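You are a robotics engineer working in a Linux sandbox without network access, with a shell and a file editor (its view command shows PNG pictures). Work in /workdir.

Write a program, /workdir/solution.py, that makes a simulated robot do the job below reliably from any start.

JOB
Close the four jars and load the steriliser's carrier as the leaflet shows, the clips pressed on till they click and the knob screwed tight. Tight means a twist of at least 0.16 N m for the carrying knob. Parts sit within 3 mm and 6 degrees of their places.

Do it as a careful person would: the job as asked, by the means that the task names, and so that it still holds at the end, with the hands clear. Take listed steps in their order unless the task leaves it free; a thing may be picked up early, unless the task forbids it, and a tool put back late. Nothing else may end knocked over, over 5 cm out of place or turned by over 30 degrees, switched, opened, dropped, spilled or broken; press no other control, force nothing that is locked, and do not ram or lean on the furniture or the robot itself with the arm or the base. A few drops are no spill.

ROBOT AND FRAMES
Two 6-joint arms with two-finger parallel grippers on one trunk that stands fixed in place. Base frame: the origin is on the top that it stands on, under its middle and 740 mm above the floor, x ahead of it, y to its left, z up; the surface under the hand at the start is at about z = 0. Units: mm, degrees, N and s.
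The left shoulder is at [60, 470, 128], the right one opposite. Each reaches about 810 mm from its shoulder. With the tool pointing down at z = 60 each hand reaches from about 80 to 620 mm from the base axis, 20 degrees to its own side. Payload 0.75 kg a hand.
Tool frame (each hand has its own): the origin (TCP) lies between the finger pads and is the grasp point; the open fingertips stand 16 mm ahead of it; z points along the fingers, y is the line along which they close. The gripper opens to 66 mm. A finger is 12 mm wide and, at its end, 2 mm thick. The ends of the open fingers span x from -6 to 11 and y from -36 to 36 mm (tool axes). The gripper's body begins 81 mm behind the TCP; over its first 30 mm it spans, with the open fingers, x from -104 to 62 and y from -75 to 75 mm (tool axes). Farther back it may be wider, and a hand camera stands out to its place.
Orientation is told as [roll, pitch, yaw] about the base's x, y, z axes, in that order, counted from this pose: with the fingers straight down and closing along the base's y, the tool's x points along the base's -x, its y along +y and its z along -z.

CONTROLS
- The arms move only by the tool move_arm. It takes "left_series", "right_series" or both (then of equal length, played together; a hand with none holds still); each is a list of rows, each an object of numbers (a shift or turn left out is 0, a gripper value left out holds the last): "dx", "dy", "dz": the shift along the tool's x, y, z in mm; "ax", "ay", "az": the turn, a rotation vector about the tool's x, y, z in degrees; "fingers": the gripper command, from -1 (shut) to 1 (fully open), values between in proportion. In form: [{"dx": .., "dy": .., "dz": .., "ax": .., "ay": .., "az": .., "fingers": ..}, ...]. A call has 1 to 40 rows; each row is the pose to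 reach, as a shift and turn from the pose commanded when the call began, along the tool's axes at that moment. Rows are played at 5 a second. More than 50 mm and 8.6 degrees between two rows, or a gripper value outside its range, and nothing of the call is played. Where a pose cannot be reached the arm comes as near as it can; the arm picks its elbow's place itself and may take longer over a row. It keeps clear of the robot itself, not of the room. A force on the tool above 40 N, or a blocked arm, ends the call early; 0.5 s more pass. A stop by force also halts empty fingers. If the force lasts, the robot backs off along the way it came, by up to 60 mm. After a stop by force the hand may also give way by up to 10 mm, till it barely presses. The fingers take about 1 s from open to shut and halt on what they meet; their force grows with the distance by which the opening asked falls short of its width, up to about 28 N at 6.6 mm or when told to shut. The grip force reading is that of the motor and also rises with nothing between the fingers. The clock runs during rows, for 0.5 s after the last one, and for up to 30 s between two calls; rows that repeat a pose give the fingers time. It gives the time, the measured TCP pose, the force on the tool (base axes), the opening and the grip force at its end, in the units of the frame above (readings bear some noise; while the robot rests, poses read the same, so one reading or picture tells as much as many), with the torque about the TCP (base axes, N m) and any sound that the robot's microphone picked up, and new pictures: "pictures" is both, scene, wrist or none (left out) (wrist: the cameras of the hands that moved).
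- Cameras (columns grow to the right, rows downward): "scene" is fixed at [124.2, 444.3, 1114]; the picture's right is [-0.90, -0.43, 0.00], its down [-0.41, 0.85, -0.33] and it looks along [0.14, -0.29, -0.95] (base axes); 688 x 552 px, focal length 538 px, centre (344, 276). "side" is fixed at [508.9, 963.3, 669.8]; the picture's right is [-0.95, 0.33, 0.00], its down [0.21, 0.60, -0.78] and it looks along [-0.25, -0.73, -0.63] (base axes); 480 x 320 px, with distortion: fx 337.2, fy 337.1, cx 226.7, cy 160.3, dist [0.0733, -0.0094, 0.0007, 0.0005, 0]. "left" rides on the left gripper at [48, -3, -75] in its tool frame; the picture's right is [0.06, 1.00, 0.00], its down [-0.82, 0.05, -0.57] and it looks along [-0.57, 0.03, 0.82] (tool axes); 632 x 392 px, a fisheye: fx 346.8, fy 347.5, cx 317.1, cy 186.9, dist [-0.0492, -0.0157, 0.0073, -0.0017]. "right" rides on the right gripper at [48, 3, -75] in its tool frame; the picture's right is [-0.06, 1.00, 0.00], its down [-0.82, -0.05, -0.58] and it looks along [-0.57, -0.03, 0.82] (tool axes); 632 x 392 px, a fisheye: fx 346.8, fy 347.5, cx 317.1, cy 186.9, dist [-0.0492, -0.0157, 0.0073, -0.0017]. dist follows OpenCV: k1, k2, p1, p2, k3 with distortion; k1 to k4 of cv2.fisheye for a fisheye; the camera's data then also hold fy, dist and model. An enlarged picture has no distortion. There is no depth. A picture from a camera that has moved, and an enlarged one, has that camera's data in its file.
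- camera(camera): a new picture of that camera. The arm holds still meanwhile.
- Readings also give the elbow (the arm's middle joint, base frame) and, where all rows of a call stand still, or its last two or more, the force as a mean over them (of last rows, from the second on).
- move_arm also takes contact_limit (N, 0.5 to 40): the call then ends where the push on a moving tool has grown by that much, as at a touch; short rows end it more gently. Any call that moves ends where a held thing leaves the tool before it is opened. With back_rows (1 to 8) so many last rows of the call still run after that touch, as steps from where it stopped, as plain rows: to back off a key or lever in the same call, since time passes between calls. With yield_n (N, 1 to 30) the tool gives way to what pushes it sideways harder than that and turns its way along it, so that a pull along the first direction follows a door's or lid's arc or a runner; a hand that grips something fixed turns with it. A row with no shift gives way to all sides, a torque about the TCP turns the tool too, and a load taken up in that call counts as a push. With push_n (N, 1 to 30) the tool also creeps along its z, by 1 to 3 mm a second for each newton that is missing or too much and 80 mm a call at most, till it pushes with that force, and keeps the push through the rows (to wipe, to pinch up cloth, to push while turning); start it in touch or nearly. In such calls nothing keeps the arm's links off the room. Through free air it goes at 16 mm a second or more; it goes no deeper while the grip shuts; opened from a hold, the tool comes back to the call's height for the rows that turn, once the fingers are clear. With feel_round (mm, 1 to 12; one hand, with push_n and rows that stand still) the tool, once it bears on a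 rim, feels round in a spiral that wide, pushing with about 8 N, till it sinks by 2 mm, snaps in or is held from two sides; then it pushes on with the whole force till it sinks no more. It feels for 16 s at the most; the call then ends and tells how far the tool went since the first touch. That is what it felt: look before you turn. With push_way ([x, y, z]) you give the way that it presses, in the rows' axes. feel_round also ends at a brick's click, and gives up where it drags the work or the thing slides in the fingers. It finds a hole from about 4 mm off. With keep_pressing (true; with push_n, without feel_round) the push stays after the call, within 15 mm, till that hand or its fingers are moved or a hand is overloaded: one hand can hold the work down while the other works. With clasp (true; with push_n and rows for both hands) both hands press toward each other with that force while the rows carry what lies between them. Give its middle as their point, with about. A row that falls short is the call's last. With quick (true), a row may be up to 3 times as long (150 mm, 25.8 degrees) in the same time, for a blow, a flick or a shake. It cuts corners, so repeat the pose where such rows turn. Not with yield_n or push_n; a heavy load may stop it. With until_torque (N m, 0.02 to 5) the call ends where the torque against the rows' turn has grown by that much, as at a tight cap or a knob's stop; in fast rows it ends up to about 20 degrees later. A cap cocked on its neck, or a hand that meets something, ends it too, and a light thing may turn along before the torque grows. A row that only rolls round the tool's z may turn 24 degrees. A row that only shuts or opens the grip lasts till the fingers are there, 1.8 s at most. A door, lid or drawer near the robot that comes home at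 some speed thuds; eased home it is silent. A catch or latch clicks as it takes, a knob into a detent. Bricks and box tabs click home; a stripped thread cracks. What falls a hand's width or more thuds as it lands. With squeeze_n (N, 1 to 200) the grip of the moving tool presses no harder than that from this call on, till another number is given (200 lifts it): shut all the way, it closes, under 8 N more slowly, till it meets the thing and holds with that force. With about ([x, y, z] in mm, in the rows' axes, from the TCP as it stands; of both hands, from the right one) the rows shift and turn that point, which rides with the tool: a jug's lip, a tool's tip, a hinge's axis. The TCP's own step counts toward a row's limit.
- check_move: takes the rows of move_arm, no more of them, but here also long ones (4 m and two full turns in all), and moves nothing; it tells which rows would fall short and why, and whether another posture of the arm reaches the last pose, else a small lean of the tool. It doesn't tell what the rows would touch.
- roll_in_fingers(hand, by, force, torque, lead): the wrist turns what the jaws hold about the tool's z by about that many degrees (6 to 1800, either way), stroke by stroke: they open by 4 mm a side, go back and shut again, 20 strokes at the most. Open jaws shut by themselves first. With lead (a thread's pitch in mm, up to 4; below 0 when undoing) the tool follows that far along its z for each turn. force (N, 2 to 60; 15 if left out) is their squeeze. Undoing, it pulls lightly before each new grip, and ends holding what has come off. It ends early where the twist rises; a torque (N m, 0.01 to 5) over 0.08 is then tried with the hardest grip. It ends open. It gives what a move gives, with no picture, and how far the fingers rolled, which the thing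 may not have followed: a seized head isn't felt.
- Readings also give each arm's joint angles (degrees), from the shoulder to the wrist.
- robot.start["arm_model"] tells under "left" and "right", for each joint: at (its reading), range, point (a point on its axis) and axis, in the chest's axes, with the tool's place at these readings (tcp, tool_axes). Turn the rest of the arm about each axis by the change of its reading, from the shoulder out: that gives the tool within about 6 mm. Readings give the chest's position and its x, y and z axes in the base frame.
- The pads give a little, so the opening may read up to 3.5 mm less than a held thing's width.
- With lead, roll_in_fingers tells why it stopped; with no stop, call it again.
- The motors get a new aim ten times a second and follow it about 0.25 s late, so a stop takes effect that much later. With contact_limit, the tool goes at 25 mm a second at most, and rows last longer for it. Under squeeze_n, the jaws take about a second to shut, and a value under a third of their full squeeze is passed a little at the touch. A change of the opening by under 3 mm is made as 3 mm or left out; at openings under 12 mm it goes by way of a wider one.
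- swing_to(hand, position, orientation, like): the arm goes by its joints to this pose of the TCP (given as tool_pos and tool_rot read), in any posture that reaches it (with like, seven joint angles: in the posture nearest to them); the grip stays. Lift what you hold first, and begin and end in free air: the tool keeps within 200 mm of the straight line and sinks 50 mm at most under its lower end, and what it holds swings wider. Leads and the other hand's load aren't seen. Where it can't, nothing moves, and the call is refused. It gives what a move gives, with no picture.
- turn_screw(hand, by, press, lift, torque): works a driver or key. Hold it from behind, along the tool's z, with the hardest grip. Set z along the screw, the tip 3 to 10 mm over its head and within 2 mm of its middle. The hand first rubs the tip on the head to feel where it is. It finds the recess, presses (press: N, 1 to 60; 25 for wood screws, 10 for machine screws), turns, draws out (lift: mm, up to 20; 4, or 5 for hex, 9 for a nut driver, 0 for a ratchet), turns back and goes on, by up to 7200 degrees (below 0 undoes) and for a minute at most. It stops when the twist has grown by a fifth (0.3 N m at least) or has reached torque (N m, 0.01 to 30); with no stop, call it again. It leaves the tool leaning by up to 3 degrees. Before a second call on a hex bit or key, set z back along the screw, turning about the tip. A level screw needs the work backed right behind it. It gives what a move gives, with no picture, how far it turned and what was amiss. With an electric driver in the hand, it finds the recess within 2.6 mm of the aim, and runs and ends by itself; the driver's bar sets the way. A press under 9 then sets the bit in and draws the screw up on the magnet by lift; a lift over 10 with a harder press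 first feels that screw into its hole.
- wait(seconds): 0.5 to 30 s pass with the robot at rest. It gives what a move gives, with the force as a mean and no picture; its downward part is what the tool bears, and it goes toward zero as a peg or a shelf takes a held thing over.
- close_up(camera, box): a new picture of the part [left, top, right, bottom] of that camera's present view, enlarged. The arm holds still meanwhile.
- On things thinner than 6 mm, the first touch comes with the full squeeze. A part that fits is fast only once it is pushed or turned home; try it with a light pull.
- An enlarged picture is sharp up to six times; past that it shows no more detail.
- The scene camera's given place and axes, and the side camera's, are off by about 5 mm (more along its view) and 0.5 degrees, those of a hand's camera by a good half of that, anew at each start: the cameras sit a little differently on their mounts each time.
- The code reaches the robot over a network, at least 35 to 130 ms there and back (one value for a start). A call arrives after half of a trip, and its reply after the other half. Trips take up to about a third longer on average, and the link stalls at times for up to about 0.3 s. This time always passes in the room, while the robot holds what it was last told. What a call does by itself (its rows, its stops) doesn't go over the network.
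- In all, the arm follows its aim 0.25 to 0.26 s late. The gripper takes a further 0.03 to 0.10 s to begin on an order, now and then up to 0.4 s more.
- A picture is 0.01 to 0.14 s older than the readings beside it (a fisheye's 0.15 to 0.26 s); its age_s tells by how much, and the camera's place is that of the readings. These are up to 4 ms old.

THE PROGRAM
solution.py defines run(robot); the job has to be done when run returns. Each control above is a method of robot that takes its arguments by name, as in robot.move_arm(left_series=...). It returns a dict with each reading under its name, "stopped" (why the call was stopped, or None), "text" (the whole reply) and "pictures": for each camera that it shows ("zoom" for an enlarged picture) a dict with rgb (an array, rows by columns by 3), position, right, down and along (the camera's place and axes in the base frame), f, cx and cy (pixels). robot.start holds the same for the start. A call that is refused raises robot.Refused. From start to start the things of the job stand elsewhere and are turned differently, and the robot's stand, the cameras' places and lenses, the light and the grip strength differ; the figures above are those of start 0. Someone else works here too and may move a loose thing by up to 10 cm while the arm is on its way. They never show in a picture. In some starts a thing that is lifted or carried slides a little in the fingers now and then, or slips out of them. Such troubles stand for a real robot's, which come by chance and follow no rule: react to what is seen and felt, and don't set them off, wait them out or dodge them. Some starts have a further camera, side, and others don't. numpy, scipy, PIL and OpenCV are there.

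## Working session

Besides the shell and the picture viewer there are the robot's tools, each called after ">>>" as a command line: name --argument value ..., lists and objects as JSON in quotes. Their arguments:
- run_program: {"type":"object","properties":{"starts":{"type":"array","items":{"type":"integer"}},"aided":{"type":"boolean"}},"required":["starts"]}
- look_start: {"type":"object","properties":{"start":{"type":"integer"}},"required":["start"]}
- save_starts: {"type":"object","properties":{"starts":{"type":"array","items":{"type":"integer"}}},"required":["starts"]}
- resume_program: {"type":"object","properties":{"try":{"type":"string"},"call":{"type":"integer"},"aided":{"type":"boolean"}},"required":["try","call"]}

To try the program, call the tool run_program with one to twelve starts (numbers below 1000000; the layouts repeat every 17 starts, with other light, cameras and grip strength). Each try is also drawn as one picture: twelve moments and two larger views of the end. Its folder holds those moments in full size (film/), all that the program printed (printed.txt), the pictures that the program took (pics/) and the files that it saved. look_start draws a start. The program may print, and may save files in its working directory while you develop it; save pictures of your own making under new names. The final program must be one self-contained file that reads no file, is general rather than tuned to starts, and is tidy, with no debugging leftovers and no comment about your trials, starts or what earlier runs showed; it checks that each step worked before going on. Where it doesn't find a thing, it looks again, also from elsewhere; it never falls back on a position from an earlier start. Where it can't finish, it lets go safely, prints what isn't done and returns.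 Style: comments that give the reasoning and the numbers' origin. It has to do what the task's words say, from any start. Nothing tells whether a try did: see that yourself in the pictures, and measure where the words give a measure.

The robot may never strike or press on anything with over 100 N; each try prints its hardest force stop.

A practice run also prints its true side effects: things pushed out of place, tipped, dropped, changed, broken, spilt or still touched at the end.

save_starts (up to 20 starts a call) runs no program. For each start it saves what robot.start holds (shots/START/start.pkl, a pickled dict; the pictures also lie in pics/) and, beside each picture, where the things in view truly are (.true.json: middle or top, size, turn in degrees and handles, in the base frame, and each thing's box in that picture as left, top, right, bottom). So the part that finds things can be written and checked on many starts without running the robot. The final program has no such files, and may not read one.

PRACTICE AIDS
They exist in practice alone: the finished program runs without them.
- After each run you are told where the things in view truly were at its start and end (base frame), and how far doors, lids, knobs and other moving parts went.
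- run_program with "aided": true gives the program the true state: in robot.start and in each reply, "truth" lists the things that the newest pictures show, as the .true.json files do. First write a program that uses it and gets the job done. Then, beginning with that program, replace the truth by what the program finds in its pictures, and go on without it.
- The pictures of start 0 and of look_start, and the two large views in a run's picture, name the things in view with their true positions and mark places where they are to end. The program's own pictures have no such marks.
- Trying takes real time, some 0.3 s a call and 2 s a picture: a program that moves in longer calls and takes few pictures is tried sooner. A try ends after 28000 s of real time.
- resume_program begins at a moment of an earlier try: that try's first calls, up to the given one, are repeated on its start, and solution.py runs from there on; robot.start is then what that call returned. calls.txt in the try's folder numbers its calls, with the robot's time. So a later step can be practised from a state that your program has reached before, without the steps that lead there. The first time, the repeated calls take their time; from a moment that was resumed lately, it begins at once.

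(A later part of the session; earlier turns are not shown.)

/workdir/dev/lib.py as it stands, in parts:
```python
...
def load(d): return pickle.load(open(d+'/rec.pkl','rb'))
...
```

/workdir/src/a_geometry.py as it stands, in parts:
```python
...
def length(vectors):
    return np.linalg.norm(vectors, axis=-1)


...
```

```bash
cd /workdir; ls runs | tail -5; grep -n -E "TROUBLE|plan|PLACED|LET GO|WIDE !|found|look_around|gripped" runs/033_start103/out.txt | cut -c1-230 | sed -n 14,140p
```

```text
032_start24
033_start103
033_start107
033_start109
033_start114
72:[99] look_around [120. 600.   0.] []
95:[99] plan [('left', 0, 0, [215.0, -46.0])] 1.06
102:[113] gripped 54.5 33.0 skew 0 off [-0.31  0.29 -1.01  0.04  0.14  0.27]
113:[137] LET GO cherry jar [-0.06 -0.44  0.72] -1.4398114038463916 0.1679012254975132
115:[137] PLACED cherry jar [-0.06 -0.44  0.72] -1.4398114038463916 0.1679012254975132 t 264.5
117:[137] plan [('left', 0, 0, [142.0, 64.0])] 1.07
123:[149] gripped 55.6 32.9 skew 0 off [ 0.31  0.12 -0.46  0.02 -0.01  0.01]
125:[153] TROUBLE the left arm was stopped: stopped in row 8 (left hand): the held thing left the tool; the commanded pose is now the measured one ['  File "solution.py", line 1330, in go_by_joints', '    ~~~~~~^^^^^^^^^^^^^^^^^^^
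126:[155] TROUBLE the damson jar is not where it was ['  File "solution.py", line 2302, in recover', '    ~~~~~~~~~~~~~~~~~^^', '    raise Lost(load.thing)']
127:[158]   found damson jar []
128:[158] look_around [356.68 238.99   0.  ] ['damson jar']
129:[174]   found damson jar ['[400. 305.  39.] 0.43/0.76']
130:[174] plan [('left', 1, 10, [142.0, 64.0])] 1.1
136:[188] gripped 56.3 33.0 skew 0 off [-0.69  0.57 -0.76 -0.01 -0.   -0.02]
144:[206] LET GO damson jar [-0.42  0.48  0.78] 0.26430679821869774 0.12760913185472303
146:[206] PLACED damson jar [-0.42  0.48  0.78] 0.26430679821869774 0.12760913185472303 t 349.9
148:[206] plan [('left', 0, 0, [234.0, 45.0])] 1.08
154:[218] gripped 55.3 33.2 skew 0 off [-0.83 -0.14 -0.68  0.24 -0.26 -0.53]
155:[220] in hand mirabelle jar [-0.16  1.34  0.42 -1.12  1.2  -0.27] score 0.67 0.78 seen 0.71 open 55.3 WIDE !
163:[239] LET GO mirabelle jar [-0.45 -0.35  0.51] -0.14154129509375935 0.2962374822229005
165:[239] PLACED mirabelle jar [-0.45 -0.35  0.51] -0.14154129509375935 0.2962374822229005 t 389.0
167:[239] plan [('left', 2, 10, [123.0, -28.0])] 1.14
173:[251] gripped 55.1 32.8 skew 0 off [-0.17  0.7  -2.12  0.1   0.15 -0.26]
182:[271] LET GO bean jar [ 2.03 -0.01  0.77] -1.5519511785772409 2.6927575483698254
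184:[271] PLACED bean jar [ 2.03 -0.01  0.77] -1.5519511785772409 2.6927575483698254 t 425.4
186:[271] plan [('right', 0, 0, [215.0, -46.0])] 1.15
193:[291] gripped 8.8 32.8 skew 0 off [ 0.22  0.13 -0.69  0.01  0.25 -0.51]
201:[311] LET GO seal [-0.32  0.91  1.29] -0.2096662617928473 0.41021671263345566
210:[322] PLACED seal [ 1.09 -0.35  0.51] 0.2837792005845756 0.3772113938172523 t 510.2
212:[322] plan [('right', 0, 0, [234.0, 46.0])] 1.32
218:[335] gripped 8.8 33.1 skew 0 off [ 0.58 -0.32 -1.    0.01 -0.29  0.39]
228:[358] LET GO seal [-0.97  0.15  1.59] -0.2223594306771588 1.2050013136594053
237:[371] PLACED seal [0.97 1.46 0.77] -0.30862680953816835 0.49295649807360625 t 580.6
239:[371] plan [('right', 0, 0, [142.0, 63.0])] 1.39
245:[383] gripped 8.8 32.4 skew 0 off [ 0.45 -0.67 -0.82 -0.27 -0.07 -0.02]
252:[402] LET GO seal [-1.03  0.59  1.35] 0.719025827022648 1.0916782274235113
261:[413] PLACED seal [ 0.07 -0.37  0.85] 0.28031453780587867 0.6737966568965603 t 637.2
263:[413] plan [('right', 35, 0, [122.0, -27.0])] 1.73
269:[426] gripped 4.5 33.3 skew 0 off [ 0.43  0.2  -0.38  0.18  0.11  0.09]
271:[430] TROUBLE the right arm was stopped: stopped in row 13 (right hand): the held thing left the tool; the commanded pose is now the measured one ['  File "solution.py", line 1330, in go_by_joints', '    ~~~~~~^^^^^^^^^^^^^^^^
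272:[432] TROUBLE the seal is not where it was ['  File "solution.py", line 2302, in recover', '    ~~~~~~~~~~~~~~~~~^^', '    raise Lost(load.thing)']
273:[435]   found seal ['[ 178. -128.   17.] 0.45/0.84']
274:[435] look_around [ 191.23 -123.77    0.  ] []
275:[435] plan [('right', 25, 0, [122.0, -27.0])] 1.71
278:[441] TROUBLE the seal is not where it was ['  File "solution.py", line 1844, in look_at', '           ~~~~~~~~~~~~^^^^^^^^^^^^^^^^^^^^^^^^^^^^^', '    raise Lost(thing)']
279:[444]   found seal ['[ 177. -129.   17.] 0.52/0.86']
280:[444] look_around [ 178.18 -128.44    0.  ] []
281:[444] plan [('right', 15, 0, [122.0, -27.0])] 1.72
288:[458] gripped 0.0 25.6 skew 0 off [-1.11  1.01 -1.94 -0.73  0.02 -0.  ]
289:[460] TROUBLE the seal was missed ['  File "solution.py", line 2079, in fetch', '    ~~~~~~~~~^^^^^^^^^^^^^^^^^^^^^^^^', '    raise Trouble(f"the {thing.kind.name} was missed")']
290:[460] plan [('right', 5, 0, [122.0, -27.0])] 1.84
296:[472] gripped 4.7 32.9 skew 0 off [ 0.59  0.7  -1.47 -0.06  0.15 -0.23]
304:[491] LET GO seal [-0.47 -1.99  2.52] 0.5391288633105091 3.6225383436366156
315:[514] PLACED seal [-0.53  2.26  0.66] -0.003814029894243731 0.051392944179184746 t 771.5
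317:[514] plan [('left', 0, 0, [123.0, -29.0])] 1.06
324:[532] gripped 55.6 32.7 skew 0 off [ 0.31 -0.1  -0.86  0.11  0.19  0.26]
332:[550] LET GO lid [-0.24 -1.13  0.55] -0.029435496426174268 0.12165515391087241
334:[550] PLACED lid [-0.24 -1.13  0.55] -0.029435496426174268 0.12165515391087241 t 822.5
336:[550] plan [('left', 0, 0, [142.0, 63.0])] 1.08
342:[562] gripped 55.4 32.8 skew 0 off [-0.04  0.5  -0.92  0.08  0.08  0.07]
351:[582] LET GO lid [-0.85 -0.23  0.81] -0.4168442572717339 0.5981552477333122
353:[582] PLACED lid [-0.85 -0.23  0.81] -0.4168442572717339 0.5981552477333122 t 859.1
355:[582] plan [('left', 0, 0, [215.0, -47.0])] 1.1
361:[594] gripped 55.6 33.4 skew 0 off [-0.25 -0.43 -1.3   0.07 -0.19  0.36]
363:[598] TROUBLE the left arm was stopped: stopped in row 6 (left hand): the held thing left the tool; the commanded pose is now the measured one ['  File "solution.py", line 1330, in go_by_joints', '    ~~~~~~^^^^^^^^^^^^^^^^^^^
364:[600] TROUBLE the lid is not where it was ['  File "solution.py", line 2302, in recover', '    ~~~~~~~~~~~~~~~~~^^', '    raise Lost(load.thing)']
365:[603]   found lid ['[133. 236.   9.] 0.62/0.84']
366:[603] look_around [159.26 189.53   0.  ] []
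367:[603] plan [('left', 2, 10, [215.0, -47.0])] 1.16
373:[615] gripped 55.3 33.1 skew 0 off [-0.29 -0.6  -0.68 -0.08 -0.12 -0.17]
376:[624] in hand lid [ 0.66 -0.    3.95  0.13 -0.01  0.18] score 0.48 0.94 seen 0.86 open 55.3 WIDE !
381:[633] LET GO lid [0.32 0.34 0.61] -0.5616973343081924 0.06976086042596955
383:[633] PLACED lid [0.32 0.34 0.61] -0.5616973343081924 0.06976086042596955 t 922.5
385:[633] plan [('left', 0, 0, [234.0, 44.0])] 1.11
391:[645] gripped 55.4 32.4 skew 0 off [-0.64  1.15 -0.43 -0.39  0.1   0.27]
400:[665] LET GO lid [ 0.12 -0.38  0.56] -0.9766198243639366 0.025720493830153207
402:[665] PLACED lid [ 0.12 -0.38  0.56] -0.9766198243639366 0.025720493830153207 t 958.0
404:[665] plan [('right', 7, 60, [430.0, 80.0]), ('left', 8, 0, [143.0, 62.0])] 3.56
411:[683] gripped 26.8 33.4 skew 0 off [-0.02  0.82  0.11 -0.57 -0.18 -0.14]
418:[699] plan [('left', 8, 0, [143.0, 62.0])] 1.08
425:[717] gripped 13.1 32.7 skew 0 off [-1.34  0.46 -1.54  0.05 -0.27  0.  ]
435:[738] LET GO clip [ 0.12 -0.99  3.73] -0.4736890038841466 0.152596905385162
444:[748] PLACED clip [0. 0. 0.] 0.0 0.0 t 1074.7
446:[748] plan [('right', 4, 45, [430.0, 80.0]), ('left', 8, 0, [234.0, 43.0])] 3.36
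452:[764] gripped 26.8 32.4 skew 0 off [ 1.18 -0.44 -0.05  0.16 -0.1  -0.22]
457:[776] plan [('left', 8, 0, [234.0, 43.0])] 1.08
464:[795] gripped 12.8 32.9 skew 0 off [ 0.06 -0.71 -2.01  0.13 -0.09 -0.38]
474:[816] LET GO clip [-0.55 -0.92  1.01] -0.3942850950978709 0.4021675748511145
514:[875] TROUBLE the clip does not snap on ['  File "solution.py", line 2120, in fill', '    ~~~~~~~~~~~~~~~^^^^^^^^^^^^^^^^^^^^^^^^', '    raise Trouble("the clip does not snap on")']
515:[875] plan [('left', 9, 15, [235.0, 44.0])] 1.19
521:[887] gripped 12.8 33.1 skew 0 off [-0.61 -0.04 -0.23 -0.48 -0.13 -0.  ]
522:[889] in hand clip [-0.46 -0.02  2.29  0.   -0.44  0.07] score 0.71 0.78 seen 0.65 open 12.8 WIDE !
535:[918] LET GO clip [ 0.79 -0.5   1.01] 0.4777218472041511 0.6158655400966171
575:[977] TROUBLE the clip does not snap on ['  File "solution.py", line 2120, in fill', '    ~~~~~~~~~~~~~~~^^^^^^^^^^^^^^^^^^^^^^^^', '    raise Trouble("the clip does not snap on")']
576:[977] plan [('left', 10, 15, [235.0, 45.0])] 1.23
582:[990] gripped 12.8 32.7 skew 0 off [-0.28  0.29 -1.64 -0.07  0.11 -0.22]
595:[1020] LET GO clip [0.4  0.77 1.99] -0.780950343295558 0.9814763323733074
637:[1081] TROUBLE the clip does not snap on ['  File "solution.py", line 2120, in fill', '    ~~~~~~~~~~~~~~~^^^^^^^^^^^^^^^^^^^^^^^^', '    raise Trouble("the clip does not snap on")']
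638:[1081] plan [('left', 0, 0, [234.0, 46.0])] 1.31
644:[1093] gripped 26.8 33.3 skew 0 off [-0.59 -0.07 -1.74 -0.02 -0.4  -0.47]
657:[1122] LET GO clip [0.13 0.8  0.97] 0.24543938177497182 0.5882289097250684
699:[1183] TROUBLE the clip does not snap on ['  File "solution.py", line 2120, in fill', '    ~~~~~~~~~~~~~~~^^^^^^^^^^^^^^^^^^^^^^^^', '    raise Trouble("the clip does not snap on")']
700:[1183] plan [('left', 1, 0, [233.0, 46.0])] 1.31
706:[1195] gripped 26.8 32.9 skew 0 off [-0.23 -0.13 -0.72 -0.35  0.47  0.07]
720:[1226] LET GO clip [-0.05  0.8   1.06] -0.16117851046647047 0.5819175405467155
763:[1289] TROUBLE the clip does not snap on ['  File "solution.py", line 2120, in fill', '    ~~~~~~~~~~~~~~~^^^^^^^^^^^^^^^^^^^^^^^^', '    raise Trouble("the clip does not snap on")']
764:[1289] plan [('left', 8, 0, [233.0, 46.0])] 1.47
770:[1301] gripped 12.8 32.5 skew 0 off [-0.22 -0.22 -1.53  0.1   0.23 -0.16]
783:[1330] LET GO clip [-0.85  1.62  1.08] -0.18021509143352432 0.6285160772422336
823:[1389] TROUBLE the clip does not snap on ['  File "solution.py", line 2120, in fill', '    ~~~~~~~~~~~~~~~^^^^^^^^^^^^^^^^^^^^^^^^', '    raise Trouble("the clip does not snap on")']
824:[1389] plan [('right', 9, 15, [233.0, 46.0])] 1.5
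832:[1410] gripped 13.1 33.2 skew 0 off [-0.24 -0.27 -0.52 -0.07  0.36 -0.26]
846:[1441] LET GO clip [-1.45 -0.39  2.09] 0.10292245138904832 0.4388712743952154
896:[1516] TROUBLE the clip does not snap on ['  File "solution.py", line 2120, in fill', '    ~~~~~~~~~~~~~~~^^^^^^^^^^^^^^^^^^^^^^^^', '    raise Trouble("the clip does not snap on")']
897:[1516] plan [('right', 10, 15, [232.0, 45.0])] 1.55
905:[1533] gripped 12.8 33.1 skew 0 off [-1.13 -0.15  0.58 -0.03 -0.09 -0.07]
912:[1552] in hand clip [ -8.84   0.07   5.69  -0.34 -11.86   0.71] score 0.46 0.59 seen 0.62 open 13.0 WIDE !
919:[1564] LET GO clip [-1.7   0.46  0.87] 0.42558517895758996 0.7370996546007892
968:[1642] TROUBLE the clip does not snap on ['  File "solution.py", line 2120, in fill', '    ~~~~~~~~~~~~~~~^^^^^^^^^^^^^^^^^^^^^^^^', '    raise Trouble("the clip does not snap on")']
```

View /workdir/runs/033_start103/film.png

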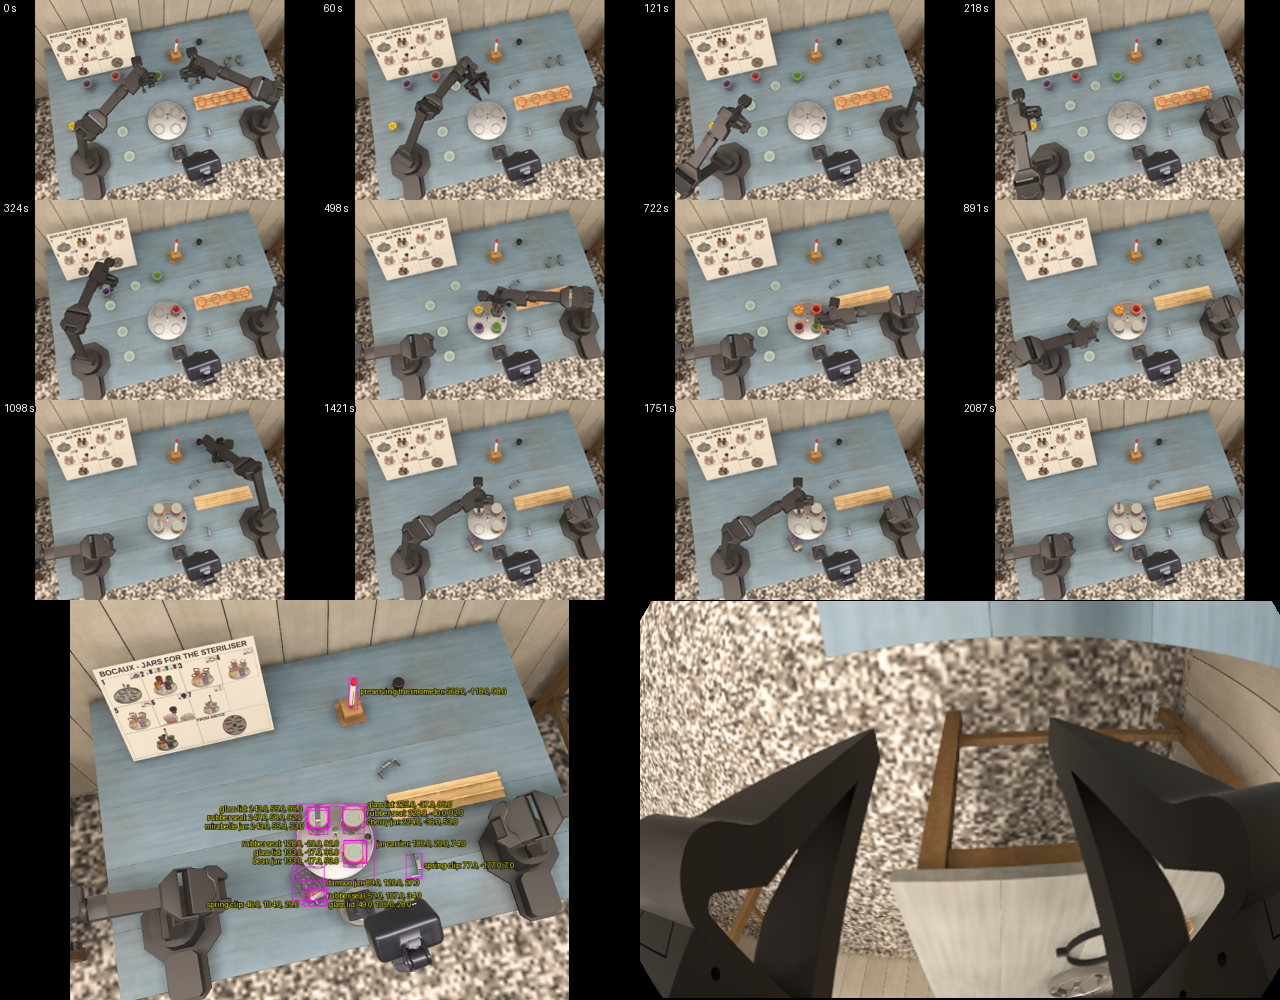

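```bash
cd /workdir; sed -n 404,535p runs/033_start103/out.txt | grep -v settle | cut -c1-200; python3 - <<'EOF'
exec(open('dev/lib.py').read())
st,calls,S=load('runs/033_start103')
for i,(n,k,r) in enumerate(calls):
    if isinstance(r,dict) and r.get('heard'): print(i+1,n,r['heard'],r['t'])
last=None
for i,(n,k,r) in enumerate(calls):
    if isinstance(r,dict) and r.get('truth'):
        for t in r['truth']:
            if t['name']=='damson jar':
                if last is None or length(np.array(t['centre'])-last)>3: print(i+1,t['centre'],t['tilt'])
                last=np.array(t['centre'])
EOF
```

```text
[665] plan [('right', 7, 60, [430.0, 80.0]), ('left', 8, 0, [143.0, 62.0])] 3.56
[673] measure clip moved [-0.65 -0.78  0.68 -0.16 -0.21  0.72] score 0.69 seen 1.00
[680] measure clip moved [ 0.27 -0.16 -0.09 -0.03 -0.01  0.01] score 0.73 seen 1.00
[681]   in 8 [-0.44 -1.07  0.32]
[682]   in 0 [ 0.66  1.06 -0.27]
[683] gripped 26.8 33.4 skew 0 off [-0.02  0.82  0.11 -0.57 -0.18 -0.14]
[685] in hand clip [ 0.3  -0.83  0.13 -0.14 -0.28  0.41] score 0.82 0.71 seen 0.83 open 26.8 [ 0.83 -0.84  1.54 -0.18  7.45  0.3 ]
[690] in hand clip [ 0.1  -0.04  0.04 -0.04 -0.4  -0.05] score 0.85 0.84 seen 0.84 open 26.8 [ 0.11 -0.06 -0.02 -0.16 -0.6  -0.09]
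[697]   down -1.5 [-0.14  0.04 -0.91] [-0.8, -2.4, 3.6] None None
[699] plan [('left', 8, 0, [143.0, 62.0])] 1.08
[707] measure clip moved [ 0.53  0.33 -0.76 -0.03  0.56  0.33] score 0.72 seen 1.00
[714] measure clip moved [ 0.09 -0.39  0.23  0.16 -0.16  0.05] score 0.80 seen 1.00
[715]   in 8 [-0.68 -0.82  0.19]
[716]   in 0 [-0.79 -0.64  0.6 ]
[717] gripped 13.1 32.7 skew 0 off [-1.34  0.46 -1.54  0.05 -0.27  0.  ]
[719] in hand clip [-0.06 -0.39 -0.35 -0.48  0.19 -0.56] score 0.77 0.78 seen 0.65 open 13.1 [ 0.05 -0.38 -0.59 -0.93  0.53 -0.64]
[723] measure seal moved [-0.05  1.4  -0.18 -0.09  0.06 -0.37] score 0.82 seen 0.77
[726] in hand clip [-0.02  0.1  -0.08 -0.06  0.14 -0.03] score 0.83 0.63 seen 0.66 open 13.1 [  6.75   0.06  -2.96   0.26 -13.67   0.19]
[731]   down 17.1 [ 0.58  0.68 17.09] [1.0, -1.2, 3.7] None None
[732]   down 7.8 [0.39 0.34 7.3 ] [0.3, -1.2, 3.6] None None
[733]   down -1.5 [ 0.76 -0.57  1.71] [0.2, -3.0, 13.2] None None
[738] measure clip moved [-0.65  0.15  2.21  0.23  0.08 -0.58] score 0.82 seen 1.00
[738] LET GO clip [ 0.12 -0.99  3.73] -0.4736890038841466 0.152596905385162
[738]    truth spring clip [154.0, 75.0, 100.0] 168.0 0 [83.0, 117.0]
[740] measure seal moved [ 0.91  0.47 -0.02 -0.09  0.04 -0.27] score 0.71 seen 0.51
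[740] CLIP [-0.25  0.79  3.73] -0.4736890038841466 0.152596905385162
[745]   press [ 0.6  -1.21  3.07] [1.4, -2.5, 15.3] None None
[746]   press [ 0.5  -1.21  2.87] [0.3, 1.0, 16.2] None None
[747]   press [ 0.38 -0.14  2.18] [0.1, 2.0, 20.0] None snap
[747]   press [ 0.38 -0.14  2.18] [0.1, 2.0, 20.0] None snap
[748] PLACED clip [0. 0. 0.] 0.0 0.0 t 1074.7
[748]    truth spring clip [153.0, 76.0, 99.0] 168.0 0 [82.0, 116.0]
[748] plan [('right', 4, 45, [430.0, 80.0]), ('left', 8, 0, [234.0, 43.0])] 3.36
[756] measure clip moved [-0.14  0.92  0.48  0.22 -0.18  0.86] score 0.72 seen 1.00
[761] measure clip moved [ 0.16 -0.57  0.13 -0.03  0.19 -1.2 ] score 0.74 seen 0.62
[762]   in 8 [-0.06  0.42 -0.42]
[763]   in 0 [-0.19 -0.16 -0.15]
[764] gripped 26.8 32.4 skew 0 off [ 1.18 -0.44 -0.05  0.16 -0.1  -0.22]
[766] in hand clip [-0.48  0.35 -0.22 -0.03 -0.23  0.47] score 0.81 0.70 seen 0.26 open 26.8 [ 1.51  0.38  0.96  0.32 -2.09  0.64]
[771] in hand clip [-0.03 -0.03 -0.01  0.05 -0.02 -0.11] score 0.70 0.54 seen 0.25 open 26.8 [ 0.08  0.19  5.54 -0.35 13.55 -0.19]
[774]   down -1.5 [ 0.58 -0.62 -0.63] [0.2, 1.0, 4.1] None None
[776] plan [('left', 8, 0, [234.0, 43.0])] 1.08
[785] measure clip moved [ 0.32  0.03  1.31  0.46 -0.56  0.32] score 0.75 seen 1.00
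[790] measure clip moved [-0.23  0.2  -1.22 -0.09  0.16  0.02] score 0.78 seen 1.00
[791]   in 8 [ 0.4   0.29 -0.5 ]
[792]   in 0 [-0.1 -0.1  1.6]
[795] gripped 12.8 32.9 skew 0 off [ 0.06 -0.71 -2.01  0.13 -0.09 -0.38]
[797] in hand clip [ 0.3   0.65  0.79 -0.12  0.16  0.25] score 0.71 0.69 seen 0.59 open 12.8 [ 0.55  0.66  0.42  0.1   2.05 -0.34]
[801] measure seal moved [ 0.41  0.97 -0.35 -0.11  0.04  0.29] score 0.80 seen 0.71
[804] in hand clip [-0.05  0.02  0.16 -0.03  1.08  0.03] score 0.78 0.82 seen 0.59 open 12.8 [-0.85  0.08  1.15  0.14  0.95 -0.08]
[809]   down 17.1 [-0.43 -0.07 17.35] [1.3, -1.2, 4.1] None None
[810]   down 7.8 [-0.4  -0.01  7.86] [1.0, -1.6, 4.0] None None
[811]   down -1.5 [-0.71 -0.37  2.36] [1.2, -4.2, 13.6] None snap
[816] measure clip moved [ 1.02  0.16 -0.99  0.26  0.41 -0.13] score 0.79 seen 1.00
[816] LET GO clip [-0.55 -0.92  1.01] -0.3942850950978709 0.4021675748511145
[816]    truth spring clip [153.0, 76.0, 99.0] 168.0 0 [82.0, 116.0]
[818] measure seal moved [ 0.85  0.2  -0.29 -0.07 -0.07 -0.06] score 0.81 seen 0.62
[818] CLIP [0.57 0.1  1.01] -0.3942850950978709 0.4021675748511145
[823]   press [ 0.51 -0.39  2.31] [3.2, -4.8, 15.2] None None
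[824]   press [ 0.47 -0.11  2.21] [1.5, -2.9, 18.0] None None
[825]   press [ 0.39 -0.25  2.01] [2.2, -3.8, 22.1] None None
[826]   press [ 0.41 -0.26  2.01] [2.7, -4.0, 27.0] None None
[827]   press [ 0.42 -0.14  1.92] [-0.8, 2.1, 25.9] None None
[828]   press [ 0.42 -0.14  1.92] [0.9, -2.6, 34.6] None None
[829]   press [ 0.42 -0.14  1.92] [0.5, 3.2, 35.7] None None
[830]   press [-0.11 -0.36  2.31] [-1.4, 2.1, -0.6] stopped (left hand): the force on the tool passed its limit at 40 N (the readings are from after the stop); the commanded pose is now the measured o
[830]   press [-0.11 -0.36  2.31] [-1.4, 2.1, -0.6] stopped (left hand): the force on the tool passed its limit at 40 N (the readings are from after the stop); the commanded pose is now the measured o
[836] measure clip moved [-0.35  0.55  0.19  0.13  0.35  0.05] score 0.81 seen 1.00
[838] measure seal moved [-0.01  0.39 -0.53 -0.27 -0.1  -0.08] score 0.83 seen 0.81
[838] CLIP [0.93 0.01 1.2 ] -0.34213833893409173 0.7718531792214642
[843]   press [ 0.03 -0.87  2.22] [2.4, -4.3, 13.8] None None
[844]   press [-0.05 -0.7   2.12] [-1.3, 2.9, 13.4] None None
[845]   press [-0.05 -0.7   2.12] [1.5, -2.2, 20.4] None None
[846]   press [ 0.05 -0.6   2.12] [1.9, -5.4, 25.8] None None
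[847]   press [ 0.03 -0.62  2.01] [2.5, -4.5, 31.2] None None
[848]   press [ 0.03 -0.52  2.01] [1.1, -3.0, 34.2] None None
[849]   press [-0.09 -0.41  2.01] [-0.1, 1.5, 32.8] None None
[850]   press [-0.29 -0.41  2.31] [-1.6, 2.6, 0.8] stopped (left hand): the force on the tool passed its limit at 42 N (the readings are from after the stop); the commanded pose is now the measured on
[850]   press [-0.29 -0.41  2.31] [-1.6, 2.6, 0.8] stopped (left hand): the force on the tool passed its limit at 42 N (the readings are from after the stop); the commanded pose is now the measured on
[856] measure clip moved [-0.61 -0.73 -0.3  -0.13 -0.04 -0.22] score 0.79 seen 1.00
[858] measure seal moved [-0.7  -0.71 -0.68 -0.34 -0.04 -0.33] score 0.81 seen 0.82
[858] CLIP [0.84 0.01 0.9 ] -0.5601289502694158 0.7047523473927667
[863]   press [ 0.75 -0.91  2.51] [2.2, -4.4, 14.7] None None
[864]   press [ 0.79 -0.75  2.41] [1.9, -3.6, 17.2] None None
[865]   press [ 0.63 -0.44  2.32] [2.4, -3.4, 20.9] None None
[866]   press [ 0.62 -0.47  2.01] [2.4, -4.1, 27.3] None None
[867]   press [ 0.62 -0.47  1.91] [2.8, -4.4, 31.1] None None
[868]   press [ 0.62 -0.37  1.91] [0.6, 1.0, 31.8] None None
[869]   press [-0.71 -0.78  2.31] [-1.8, 1.7, -1.0] stopped (left hand): the force on the tool passed its limit at 40 N (the readings are from after the stop); the commanded pose is now the measured o
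[869]   press [-0.71 -0.78  2.31] [-1.8, 1.7, -1.0] stopped (left hand): the force on the tool passed its limit at 40 N (the readings are from after the stop); the commanded pose is now the measured o
[875] measure clip moved [-0.09  1.37  0.25 -0.09 -0.23 -0.19] score 0.80 seen 1.00
[875] TROUBLE the clip does not snap on ['  File "solution.py", line 2120, in fill', '    ~~~~~~~~~~~~~~~^^^^^^^^^^^^^^^^^^^^^^^^', '    raise Trouble("the clip does not snap on")']
[875] plan [('left', 9, 15, [235.0, 44.0])] 1.19
[879] measure clip moved [-0.02  0.19  1.91  0.05  0.44  0.21] score 0.77 seen 1.00
[884] measure clip moved [-0.02 -0.09 -0.12 -0.02 -0.07  0.  ] score 0.77 seen 1.00
[885]   in 8 [0.5  0.12 0.29]
[886]   in 0 [-0.19  0.07 -0.23]
[887] gripped 12.8 33.1 skew 0 off [-0.61 -0.04 -0.23 -0.48 -0.13 -0.  ]
[889] in hand clip [-0.46 -0.02  2.29  0.   -0.44  0.07] score 0.71 0.78 seen 0.65 open 12.8 WIDE !
[893] measure seal moved [ 2.88 -0.18  0.    0.    0.    0.91] score 0.20 seen 0.60
[895] measure seal moved [  5.23 -10.14   0.02   0.    -0.     0.81] score 0.34 seen 0.52
[898] measure mirabelle jar moved [ 0.14 -0.38  0.26  0.   -0.   -0.  ] score 0.14 seen 0.75
[900] measure mirabelle jar moved [10.65 -7.26  0.26 -0.02  0.   -0.01] score 0.19 seen 0.47
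[903] measure carrier moved [-0.23 -0.27 -0.07  0.06  0.01 -0.04] score 0.80 seen 0.48
[906] in hand clip [-0.04 -0.02  0.08  0.05 -0.19 -0.01] score 0.73 0.72 seen 0.66 open 12.8 [-0.07 -0.07  0.17  0.45 -0.41  0.19]
[911]   down 17.1 [ 0.48  0.26 17.87] [0.6, -0.6, 0.7] None None
[912]   down 7.8 [0.14 0.48 8.87] [1.9, -2.0, 1.8] None None
[913]   down -1.5 [-0.19  0.41  0.69] [2.5, -3.7, 8.6] None None
[918] measure clip moved [-0.3   0.65  0.36 -0.11 -0.52  0.27] score 0.75 seen 1.00
[918] LET GO clip [ 0.79 -0.5   1.01] 0.4777218472041511 0.6158655400966171
153 move_arm thud 285.2
430 move_arm thud 662.9
747 swing_to snap 1073.5
811 swing_to snap 1173.6
1 [480.0, 412.0, 41.0] 0
152 [479.0, 412.0, 63.0] 0
153 [411.0, 315.0, 41.0] 0
191 [411.0, 315.0, 63.0] 0
192 [120.0, 186.0, 90.0] 0
195 [151.0, 76.0, 73.0] 0
198 [154.0, 75.0, 75.0] 1
199 [152.0, 75.0, 68.0] 0
200 [152.0, 76.0, 59.0] 0
201 [153.0, 75.0, 53.0] 0
904 [139.0, 71.0, 58.0] 25
1047 [131.0, 69.0, 55.0] 51
1048 [82.0, 164.0, 29.0] 83
1049 [89.0, 120.0, 27.0] 87
```

```bash
cd /workdir; cat > dev/track.py <<'EOF'
# usage: track.py run name  -> true moves of a thing + sounds
exec(open('dev/lib.py').read())
st,calls,S=load('runs/'+sys.argv[1]);last={}
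for i,(n,k,r) in enumerate(calls):
    if not isinstance(r,dict): continue
    if r.get('heard'): print(i+1,n,'HEARD',r['heard'],r['t'])
    for j,t in enumerate(r.get('truth') or []):
        if any(a in t['name'] for a in sys.argv[2:]):
            c=np.array(t['centre']);L=last.setdefault(t['name'],[])
            if not L or min(length(c-x) for x in L[-1 if 'jar' in t['name'] else 0:])>3: print(i+1,n,t['name'],t['centre'],t['yaw'],t['tilt']);L.append(c)
EOF
sed -n '/plan/,$p' runs/033_start107/out.txt | grep -v -E "settle|  in |  down" | cut -c1-200; python3 dev/track.py 033_start107 cherry mirabelle bean
```

```text
[95] plan [('left', 0, 0, [326.0, 98.0])] 1.07
[99] measure mirabelle jar moved [-1.39 -0.28  0.85  0.62  1.55 -0.21] score 0.71 seen 1.00
[104] measure mirabelle jar moved [ 0.3  -0.02  0.12  0.08 -0.63  0.11] score 0.78 seen 1.00
[107] gripped 55.2 33.4 skew 0 off [-0.23  0.63 -0.22  0.05  0.05 -0.18]
[109] in hand mirabelle jar [ 0.1  -0.45 -0.09  0.15  0.18 -0.01] score 0.71 0.72 seen 0.75 open 55.2 [ 0.83 -0.4  -0.35  0.12  0.69 -0.4 ]
[110] TROUBLE the left arm was stopped: stopped in row 4 (left hand): the held thing left the tool; the commanded pose is now the measured one ['  File "solution.py", line 1886, in lift', '    ~~~~~~^
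[112] TROUBLE the mirabelle jar is not where it was ['  File "solution.py", line 2302, in recover', '    ~~~~~~~~~~~~~~~~~^^', '    raise Lost(load.thing)']
[115]   found mirabelle jar ['[434. 261.  39.] 0.28/0.93']
[115] look_around [433.52 263.9    0.  ] []
[115] plan [('left', 1, 10, [326.0, 98.0])] 1.1
[119] measure mirabelle jar moved [-0.12  0.07  0.67 -0.11  0.3  -0.  ] score 0.95 seen 1.00
[124] measure mirabelle jar moved [ 0.34  0.18 -0.13  0.02 -0.11  0.01] score 0.94 seen 1.00
[127] gripped 55.9 32.8 skew 0 off [ 0.47 -0.15 -1.42  0.45 -0.27  0.26]
[129] in hand mirabelle jar [ 0.11  0.5  -0.16 -0.15 -0.11  0.14] score 0.93 0.93 seen 0.77 open 55.9 [ 0.08  0.52 -0.17 -0.16 -0.13  0.12]
[133] measure carrier moved [ 0.26 -0.13  0.1   0.06 -0.08 -0.05] score 0.85 seen 0.76
[136] in hand mirabelle jar [-0.21  0.11 -0.02 -0.08 -0.16 -0.04] score 0.91 0.92 seen 0.77 open 55.9 [-0.58 -0.09  0.02  0.3  -0.43 -1.23]
[147] measure mirabelle jar moved [ 0.13  0.13 -0.41  0.13 -0.23 -0.  ] score 0.94 seen 1.00
[147] LET GO mirabelle jar [-0.47 -0.19  0.57] -0.07706152323630988 0.12754159550617475
[147]    truth mirabelle jar [316.0, 107.0, 53.0] -135.0 0 [12.0, 93.0]
[147] PLACED mirabelle jar [-0.47 -0.19  0.57] -0.07706152323630988 0.12754159550617475 t 249.9
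[147]    truth mirabelle jar [316.0, 107.0, 53.0] -135.0 0 [12.0, 93.0]
[147] plan [('left', 0, 0, [335.0, 5.0])] 1.08
[151] measure damson jar moved [ 0.07 -0.62  0.58 -0.14  0.04 -0.56] score 0.82 seen 1.00
[156] measure damson jar moved [ 0.13  0.12  0.31  0.1   0.09 -0.1 ] score 0.85 seen 1.00
[159] gripped 54.7 32.9 skew 0 off [ 0.31 -0.1   0.15  0.08  0.21 -0.36]
[161] in hand damson jar [-0.29  0.17 -0.12 -0.08 -0.14  0.71] score 0.86 0.85 seen 0.75 open 54.7 [-0.26  0.24 -0.13 -0.15 -0.12  1.44]
[166] measure carrier moved [-0.08  0.62 -0.14 -0.   -0.03 -0.05] score 0.84 seen 0.43
[169] in hand damson jar [-0.1   0.04 -0.05 -0.03 -0.09 -0.01] score 0.71 0.72 seen 0.75 open 54.7 [-0.07  0.08 -0.06 -0.07 -0.09 -0.15]
[182] measure damson jar moved [ 0.26 -0.32 -0.14 -0.17  0.04 -0.5 ] score 0.74 seen 1.00
[182] LET GO damson jar [0.8  0.23 0.65] -0.3380125904901625 0.2064165527669631
[182]    truth damson jar [327.0, 14.0, 53.0] 159.0 0 [12.0, 93.0]
[182] PLACED damson jar [0.8  0.23 0.65] -0.3380125904901625 0.2064165527669631 t 286.5
[182]    truth damson jar [327.0, 14.0, 53.0] 159.0 0 [12.0, 93.0]
[182] plan [('left', 2, 10, [428.0, 14.0])] 1.19
[186] measure bean jar moved [ 8.53  6.61 -2.42  0.9  -0.73  0.25] score 0.17 seen 1.00
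[188] measure bean jar moved [ 29.7  -31.53   1.27   0.41   0.24  -0.11] score 0.18 seen 1.00
[188] TROUBLE the bean jar is not where it was ['  File "solution.py", line 1844, in look_at', '           ~~~~~~~~~~~~^^^^^^^^^^^^^^^^^^^^^^^^^^^^^', '    raise Lost(thing)']
[191]   found bean jar ['[398. 503.  39.] 0.30/0.79']
[191] look_around [363.51 417.36   0.  ] []
[191] plan [('left', 1, 10, [428.0, 14.0])] 1.25
[195] measure bean jar moved [ 0.16 -0.75  0.92  0.    0.14  0.01] score 0.92 seen 1.00
[200] measure bean jar moved [-0.16 -0.03  0.06 -0.15  0.09  0.04] score 0.95 seen 1.00
[203] gripped 56.4 32.6 skew 0 off [ 0.24 -0.04 -1.66  0.12  0.2  -0.41]
[205] in hand bean jar [-0.06 -0.02  0.12 -0.06 -0.08  1.29] score 0.91 0.93 seen 0.76 open 56.4 [-0.27 -0.06  0.13  0.06 -0.22  0.88]
[210] measure carrier moved [-0.28 -0.28 -0.04 -0.   -0.08  0.03] score 0.87 seen 0.44
[213] in hand bean jar [-0.21  0.03  0.09 -0.03 -0.14  0.03] score 0.85 0.85 seen 0.77 open 56.4 [-0.37  0.17  0.07 -0.03 -0.27 -0.64]
[228] measure bean jar moved [-0.73 -0.09 -0.2  -0.26  0.6  -0.01] score 0.87 seen 1.00
[228] LET GO bean jar [1.1  0.26 0.73] 0.24707447624821555 0.4322050096010728
[228]    truth bean jar [420.0, 23.0, 53.0] 127.0 0 [12.0, 93.0]
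[228] PLACED bean jar [1.1  0.26 0.73] 0.24707447624821555 0.4322050096010728 t 341.5
[228]    truth bean jar [420.0, 23.0, 53.0] 127.0 0 [12.0, 93.0]
[228] plan [('left', 8, 40, [419.0, 107.0])] 2.04
[234] measure cherry jar moved [-0.23 -0.31 -2.58 -0.18 -0.03  0.88] score 0.51 seen 1.00
[241] measure cherry jar moved [-0.61 -0.3   0.42 -0.29 -0.04 -0.78] score 0.64 seen 0.77
[246] gripped 55.7 32.8 skew 0 off [-0.58 -0.12  0.01  0.4   0.02 -0.2 ]
[248] in hand cherry jar [ 0.23  0.34 -0.27 -0.06 -0.13 -0.36] score 0.61 0.59 seen 0.57 open 55.7 [ 0.11  0.62  0.11 -0.36 -0.76  0.03]
[253] measure carrier moved [ 0.56 -0.33  0.07 -0.1  -0.03  0.04] score 0.82 seen 0.39
[256] in hand cherry jar [-9.9  -4.6  -6.21  1.15 -1.6  -3.19] score 0.22 0.35 seen 0.59 open 54.2 WIDE !
[256] TROUBLE the cherry jar is no longer held as it was ['  File "solution.py", line 1909, in carry', '    ~~~~~~~~~~^^', '    raise Trouble(f"the {self.thing.kind.name} is no longer held as it was")
[261] in hand cherry jar [-10.56  -0.46  -4.22   0.29  -5.81  -0.42] score 0.26 0.40 seen 0.57 open 54.0 WIDE !
[261] TROUBLE the cherry jar is no longer held as it was ['  File "solution.py", line 1909, in carry', '    ~~~~~~~~~~^^', '    raise Trouble(f"the {self.thing.kind.name} is no longer held as it was")
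[265] in hand cherry jar [-6.43 -0.23  2.44  0.16 -5.99  0.09] score 0.26 0.35 seen 0.61 open 54.0 WIDE !
[265] TROUBLE the cherry jar is no longer held as it was ['  File "solution.py", line 1909, in carry', '    ~~~~~~~~~~^^', '    raise Trouble(f"the {self.thing.kind.name} is no longer held as it was")
[269] in hand cherry jar [-11.16  -0.31  -4.48   0.59  -5.33  -0.18] score 0.23 0.39 seen 0.58 open 54.0 WIDE !
[269] TROUBLE the cherry jar is no longer held as it was ['  File "solution.py", line 1909, in carry', '    ~~~~~~~~~~^^', '    raise Trouble(f"the {self.thing.kind.name} is no longer held as it was")
[273] in hand cherry jar [-11.06  -0.29  -4.22   0.36  -5.95  -0.26] score 0.25 0.42 seen 0.58 open 54.0 WIDE !
[278] plan [('left', 7, 40, [419.0, 107.0])] 2.27
[282] measure cherry jar moved [-13.77   7.25  -3.79   1.58  -0.32  -6.17] score 0.47 seen 0.98
[287] measure cherry jar moved [-4.86  1.71  0.1  -0.18  0.08 -3.36] score 0.35 seen 1.00
[290] gripped 55.2 32.7 skew 0 off [-0.22  0.68 -0.55  0.05 -0.07  0.41]
[292] in hand cherry jar [-5.25 -5.84  2.71  2.15 -1.67  4.83] score 0.27 0.50 seen 0.76 open 55.2 WIDE !
[297] measure carrier moved [-0.6  -0.22 -0.04 -0.04  0.03 -0.06] score 0.93 seen 0.19
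[300] in hand cherry jar [-5.48  4.19  2.67 -1.21 -7.27 -3.36] score 0.35 0.60 seen 0.80 open 54.7 WIDE !
[313] measure cherry jar moved [-2.31 -4.26 -1.64  0.37 -0.19  0.02] score 0.19 seen 1.00
[315] measure cherry jar moved [-7.62  5.82 -1.64 -0.15  0.55 -0.03] score 0.17 seen 1.00
[315] TROUBLE the cherry jar is not where it was ['  File "solution.py", line 1844, in look_at', '           ~~~~~~~~~~~~^^^^^^^^^^^^^^^^^^^^^^^^^^^^^', '    raise Lost(thing)']
[318]   found cherry jar []
[318] look_around [420.95 108.58   0.  ] ['cherry jar']
[334]   found cherry jar []
[339]   found cherry jar []
[339] look_around [ 120. -600.    0.] ['cherry jar']
[346]   found cherry jar []
[346] look_around [120. 600.   0.] ['cherry jar']
[352]   found cherry jar []
[352] look_around [ 120. -400.    0.] ['cherry jar']
[359]   found cherry jar []
[359] look_around [120. 400.   0.] ['cherry jar']
[362]   found cherry jar []
[362] look_around [120.   0.   0.] ['cherry jar']
[369]   found cherry jar []
[369] look_around [ 330. -600.    0.] ['cherry jar']
[372]   found cherry jar []
[372] look_around [ 120. -200.    0.] ['cherry jar']
[379]   found cherry jar []
[379] look_around [120. 200.   0.] ['cherry jar']
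[386]   found cherry jar []
[386] look_around [ 330. -400.    0.] ['cherry jar']
[389]   found cherry jar []
[389] look_around [ 330. -200.    0.] ['cherry jar']
[396]   found cherry jar []
[396] look_around [330.   0.   0.] ['cherry jar']
[399]   found cherry jar []
[399] look_around [330. 200.   0.] ['cherry jar']
[402]   found cherry jar []
[402] look_around [330. 400.   0.] ['cherry jar']
[405]   found cherry jar []
[405] look_around [330. 600.   0.] ['cherry jar']
[411]   found cherry jar []
[411] look_around [ 540. -600.    0.] ['cherry jar']
[414]   found cherry jar []
[414] look_around [ 540. -400.    0.] ['cherry jar']
[417]   found cherry jar []
[417] look_around [ 540. -200.    0.] ['cherry jar']
[423]   found cherry jar []
[423] look_around [540.   0.   0.] ['cherry jar']
[426]   found cherry jar []
[426] look_around [540. 200.   0.] ['cherry jar']
[429]   found cherry jar []
[429] look_around [540. 400.   0.] ['cherry jar']
[432]   found cherry jar []
[432] look_around [540. 600.   0.] ['cherry jar']
[448]   found cherry jar []
[453]   found cherry jar []
[453] look_around [ 120. -600.    0.] ['cherry jar']
[460]   found cherry jar []
[460] look_around [120. 600.   0.] ['cherry jar']
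[466]   found cherry jar []
[466] look_around [ 120. -400.    0.] ['cherry jar']
[473]   found cherry jar []
[473] look_around [120. 400.   0.] ['cherry jar']
[476]   found cherry jar []
[476] look_around [120.   0.   0.] ['cherry jar']
[483]   found cherry jar []
[483] look_around [ 330. -600.    0.] ['cherry jar']
[486]   found cherry jar []
[486] look_around [ 120. -200.    0.] ['cherry jar']
[493]   found cherry jar []
[493] look_around [120. 200.   0.] ['cherry jar']
[500]   found cherry jar []
[500] look_around [ 330. -400.    0.] ['cherry jar']
[503]   found cherry jar []
[503] look_around [ 330. -200.    0.] ['cherry jar']
[510]   found cherry jar []
[510] look_around [330.   0.   0.] ['cherry jar']
[513]   found cherry jar []
[513] look_around [330. 200.   0.] ['cherry jar']
[516]   found cherry jar []
[516] look_around [330. 400.   0.] ['cherry jar']
[519]   found cherry jar []
[519] look_around [330. 600.   0.] ['cherry jar']
[525]   found cherry jar []
[525] look_around [ 540. -600.    0.] ['cherry jar']
[528]   found cherry jar []
[528] look_around [ 540. -400.    0.] ['cherry jar']
[531]   found cherry jar []
[531] look_around [ 540. -200.    0.] ['cherry jar']
[537]   found cherry jar []
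[537] look_around [540.   0.   0.] ['cherry jar']
[540]   found cherry jar []
[540] look_around [540. 200.   0.] ['cherry jar']
[543]   found cherry jar []
[543] look_around [540. 400.   0.] ['cherry jar']
[546]   found cherry jar []
[546] look_around [540. 600.   0.] ['cherry jar']
[548] real time 779 cpu 58
1 swing_to cherry jar [150.0, 674.0, 25.0] 165.0 89
1 swing_to bean jar [351.0, 425.0, 41.0] -17.0 0
1 swing_to mirabelle jar [422.0, 273.0, 41.0] -107.0 0
110 move_arm mirabelle jar [424.0, 270.0, 41.0] -125.0 0
130 move_arm mirabelle jar [422.0, 271.0, 60.0] -126.0 1
131 move_arm mirabelle jar [235.0, 184.0, 88.0] -135.0 0
134 move_arm mirabelle jar [315.0, 107.0, 75.0] -135.0 0
138 swing_to mirabelle jar [317.0, 107.0, 68.0] -135.0 0
139 swing_to mirabelle jar [318.0, 106.0, 75.0] -134.0 0
140 swing_to mirabelle jar [317.0, 107.0, 69.0] -135.0 0
141 swing_to mirabelle jar [317.0, 107.0, 60.0] -135.0 0
142 swing_to mirabelle jar [317.0, 107.0, 53.0] -135.0 0
184 move_arm bean jar [385.0, 511.0, 41.0] -11.0 0
206 move_arm bean jar [385.0, 511.0, 63.0] -12.0 0
207 move_arm bean jar [480.0, 318.0, 191.0] -130.0 8
208 move_arm bean jar [414.0, 43.0, 107.0] 127.0 1
211 move_arm bean jar [420.0, 24.0, 77.0] 127.0 0
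215 swing_to bean jar [419.0, 23.0, 71.0] 127.0 0
216 swing_to bean jar [421.0, 24.0, 80.0] 127.0 0
217 swing_to bean jar [420.0, 24.0, 69.0] 127.0 1
218 swing_to bean jar [421.0, 25.0, 77.0] 127.0 0
219 swing_to bean jar [419.0, 23.0, 69.0] 127.0 0
220 swing_to bean jar [421.0, 24.0, 78.0] 127.0 1
221 swing_to bean jar [420.0, 23.0, 69.0] 127.0 0
222 swing_to bean jar [420.0, 23.0, 59.0] 127.0 0
223 swing_to bean jar [420.0, 22.0, 53.0] 127.0 0
249 move_arm cherry jar [148.0, 677.0, 37.0] 109.0 69
250 move_arm cherry jar [396.0, 545.0, 145.0] -11.0 29
251 move_arm cherry jar [406.0, 160.0, 93.0] -111.0 40
254 move_arm cherry jar [400.0, 97.0, 79.0] -112.0 37
258 move_arm cherry jar [394.0, 568.0, 145.0] -2.0 29
259 move_arm cherry jar [148.0, 680.0, 38.0] 109.0 67
274 swing_to cherry jar [147.0, 672.0, 30.0] 131.0 81
275 swing_to cherry jar [146.0, 669.0, 26.0] 156.0 88
277 move_arm cherry jar [140.0, 672.0, 26.0] -2.0 89
290 move_arm cherry jar [137.0, 673.0, 25.0] -10.0 89
293 move_arm cherry jar [133.0, 676.0, 37.0] 39.0 69
294 move_arm cherry jar [411.0, 501.0, 157.0] 112.0 29
295 move_arm cherry jar [322.0, 88.0, 189.0] 169.0 38
298 move_arm cherry jar [389.0, 104.0, 76.0] 169.0 38
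301 swing_to cherry jar [397.0, 107.0, 86.0] 164.0 44
302 swing_to cherry jar [393.0, 104.0, 79.0] 163.0 44
303 swing_to cherry jar [395.0, 105.0, 87.0] 163.0 45
304 swing_to cherry jar [394.0, 104.0, 79.0] 163.0 44
305 swing_to cherry jar [395.0, 106.0, 88.0] 164.0 45
306 swing_to cherry jar [394.0, 105.0, 79.0] 164.0 44
307 swing_to cherry jar [393.0, 105.0, 70.0] 163.0 44
308 swing_to cherry jar [393.0, 105.0, 66.0] 160.0 50
309 move_arm cherry jar [394.0, 110.0, 50.0] 93.0 100
```

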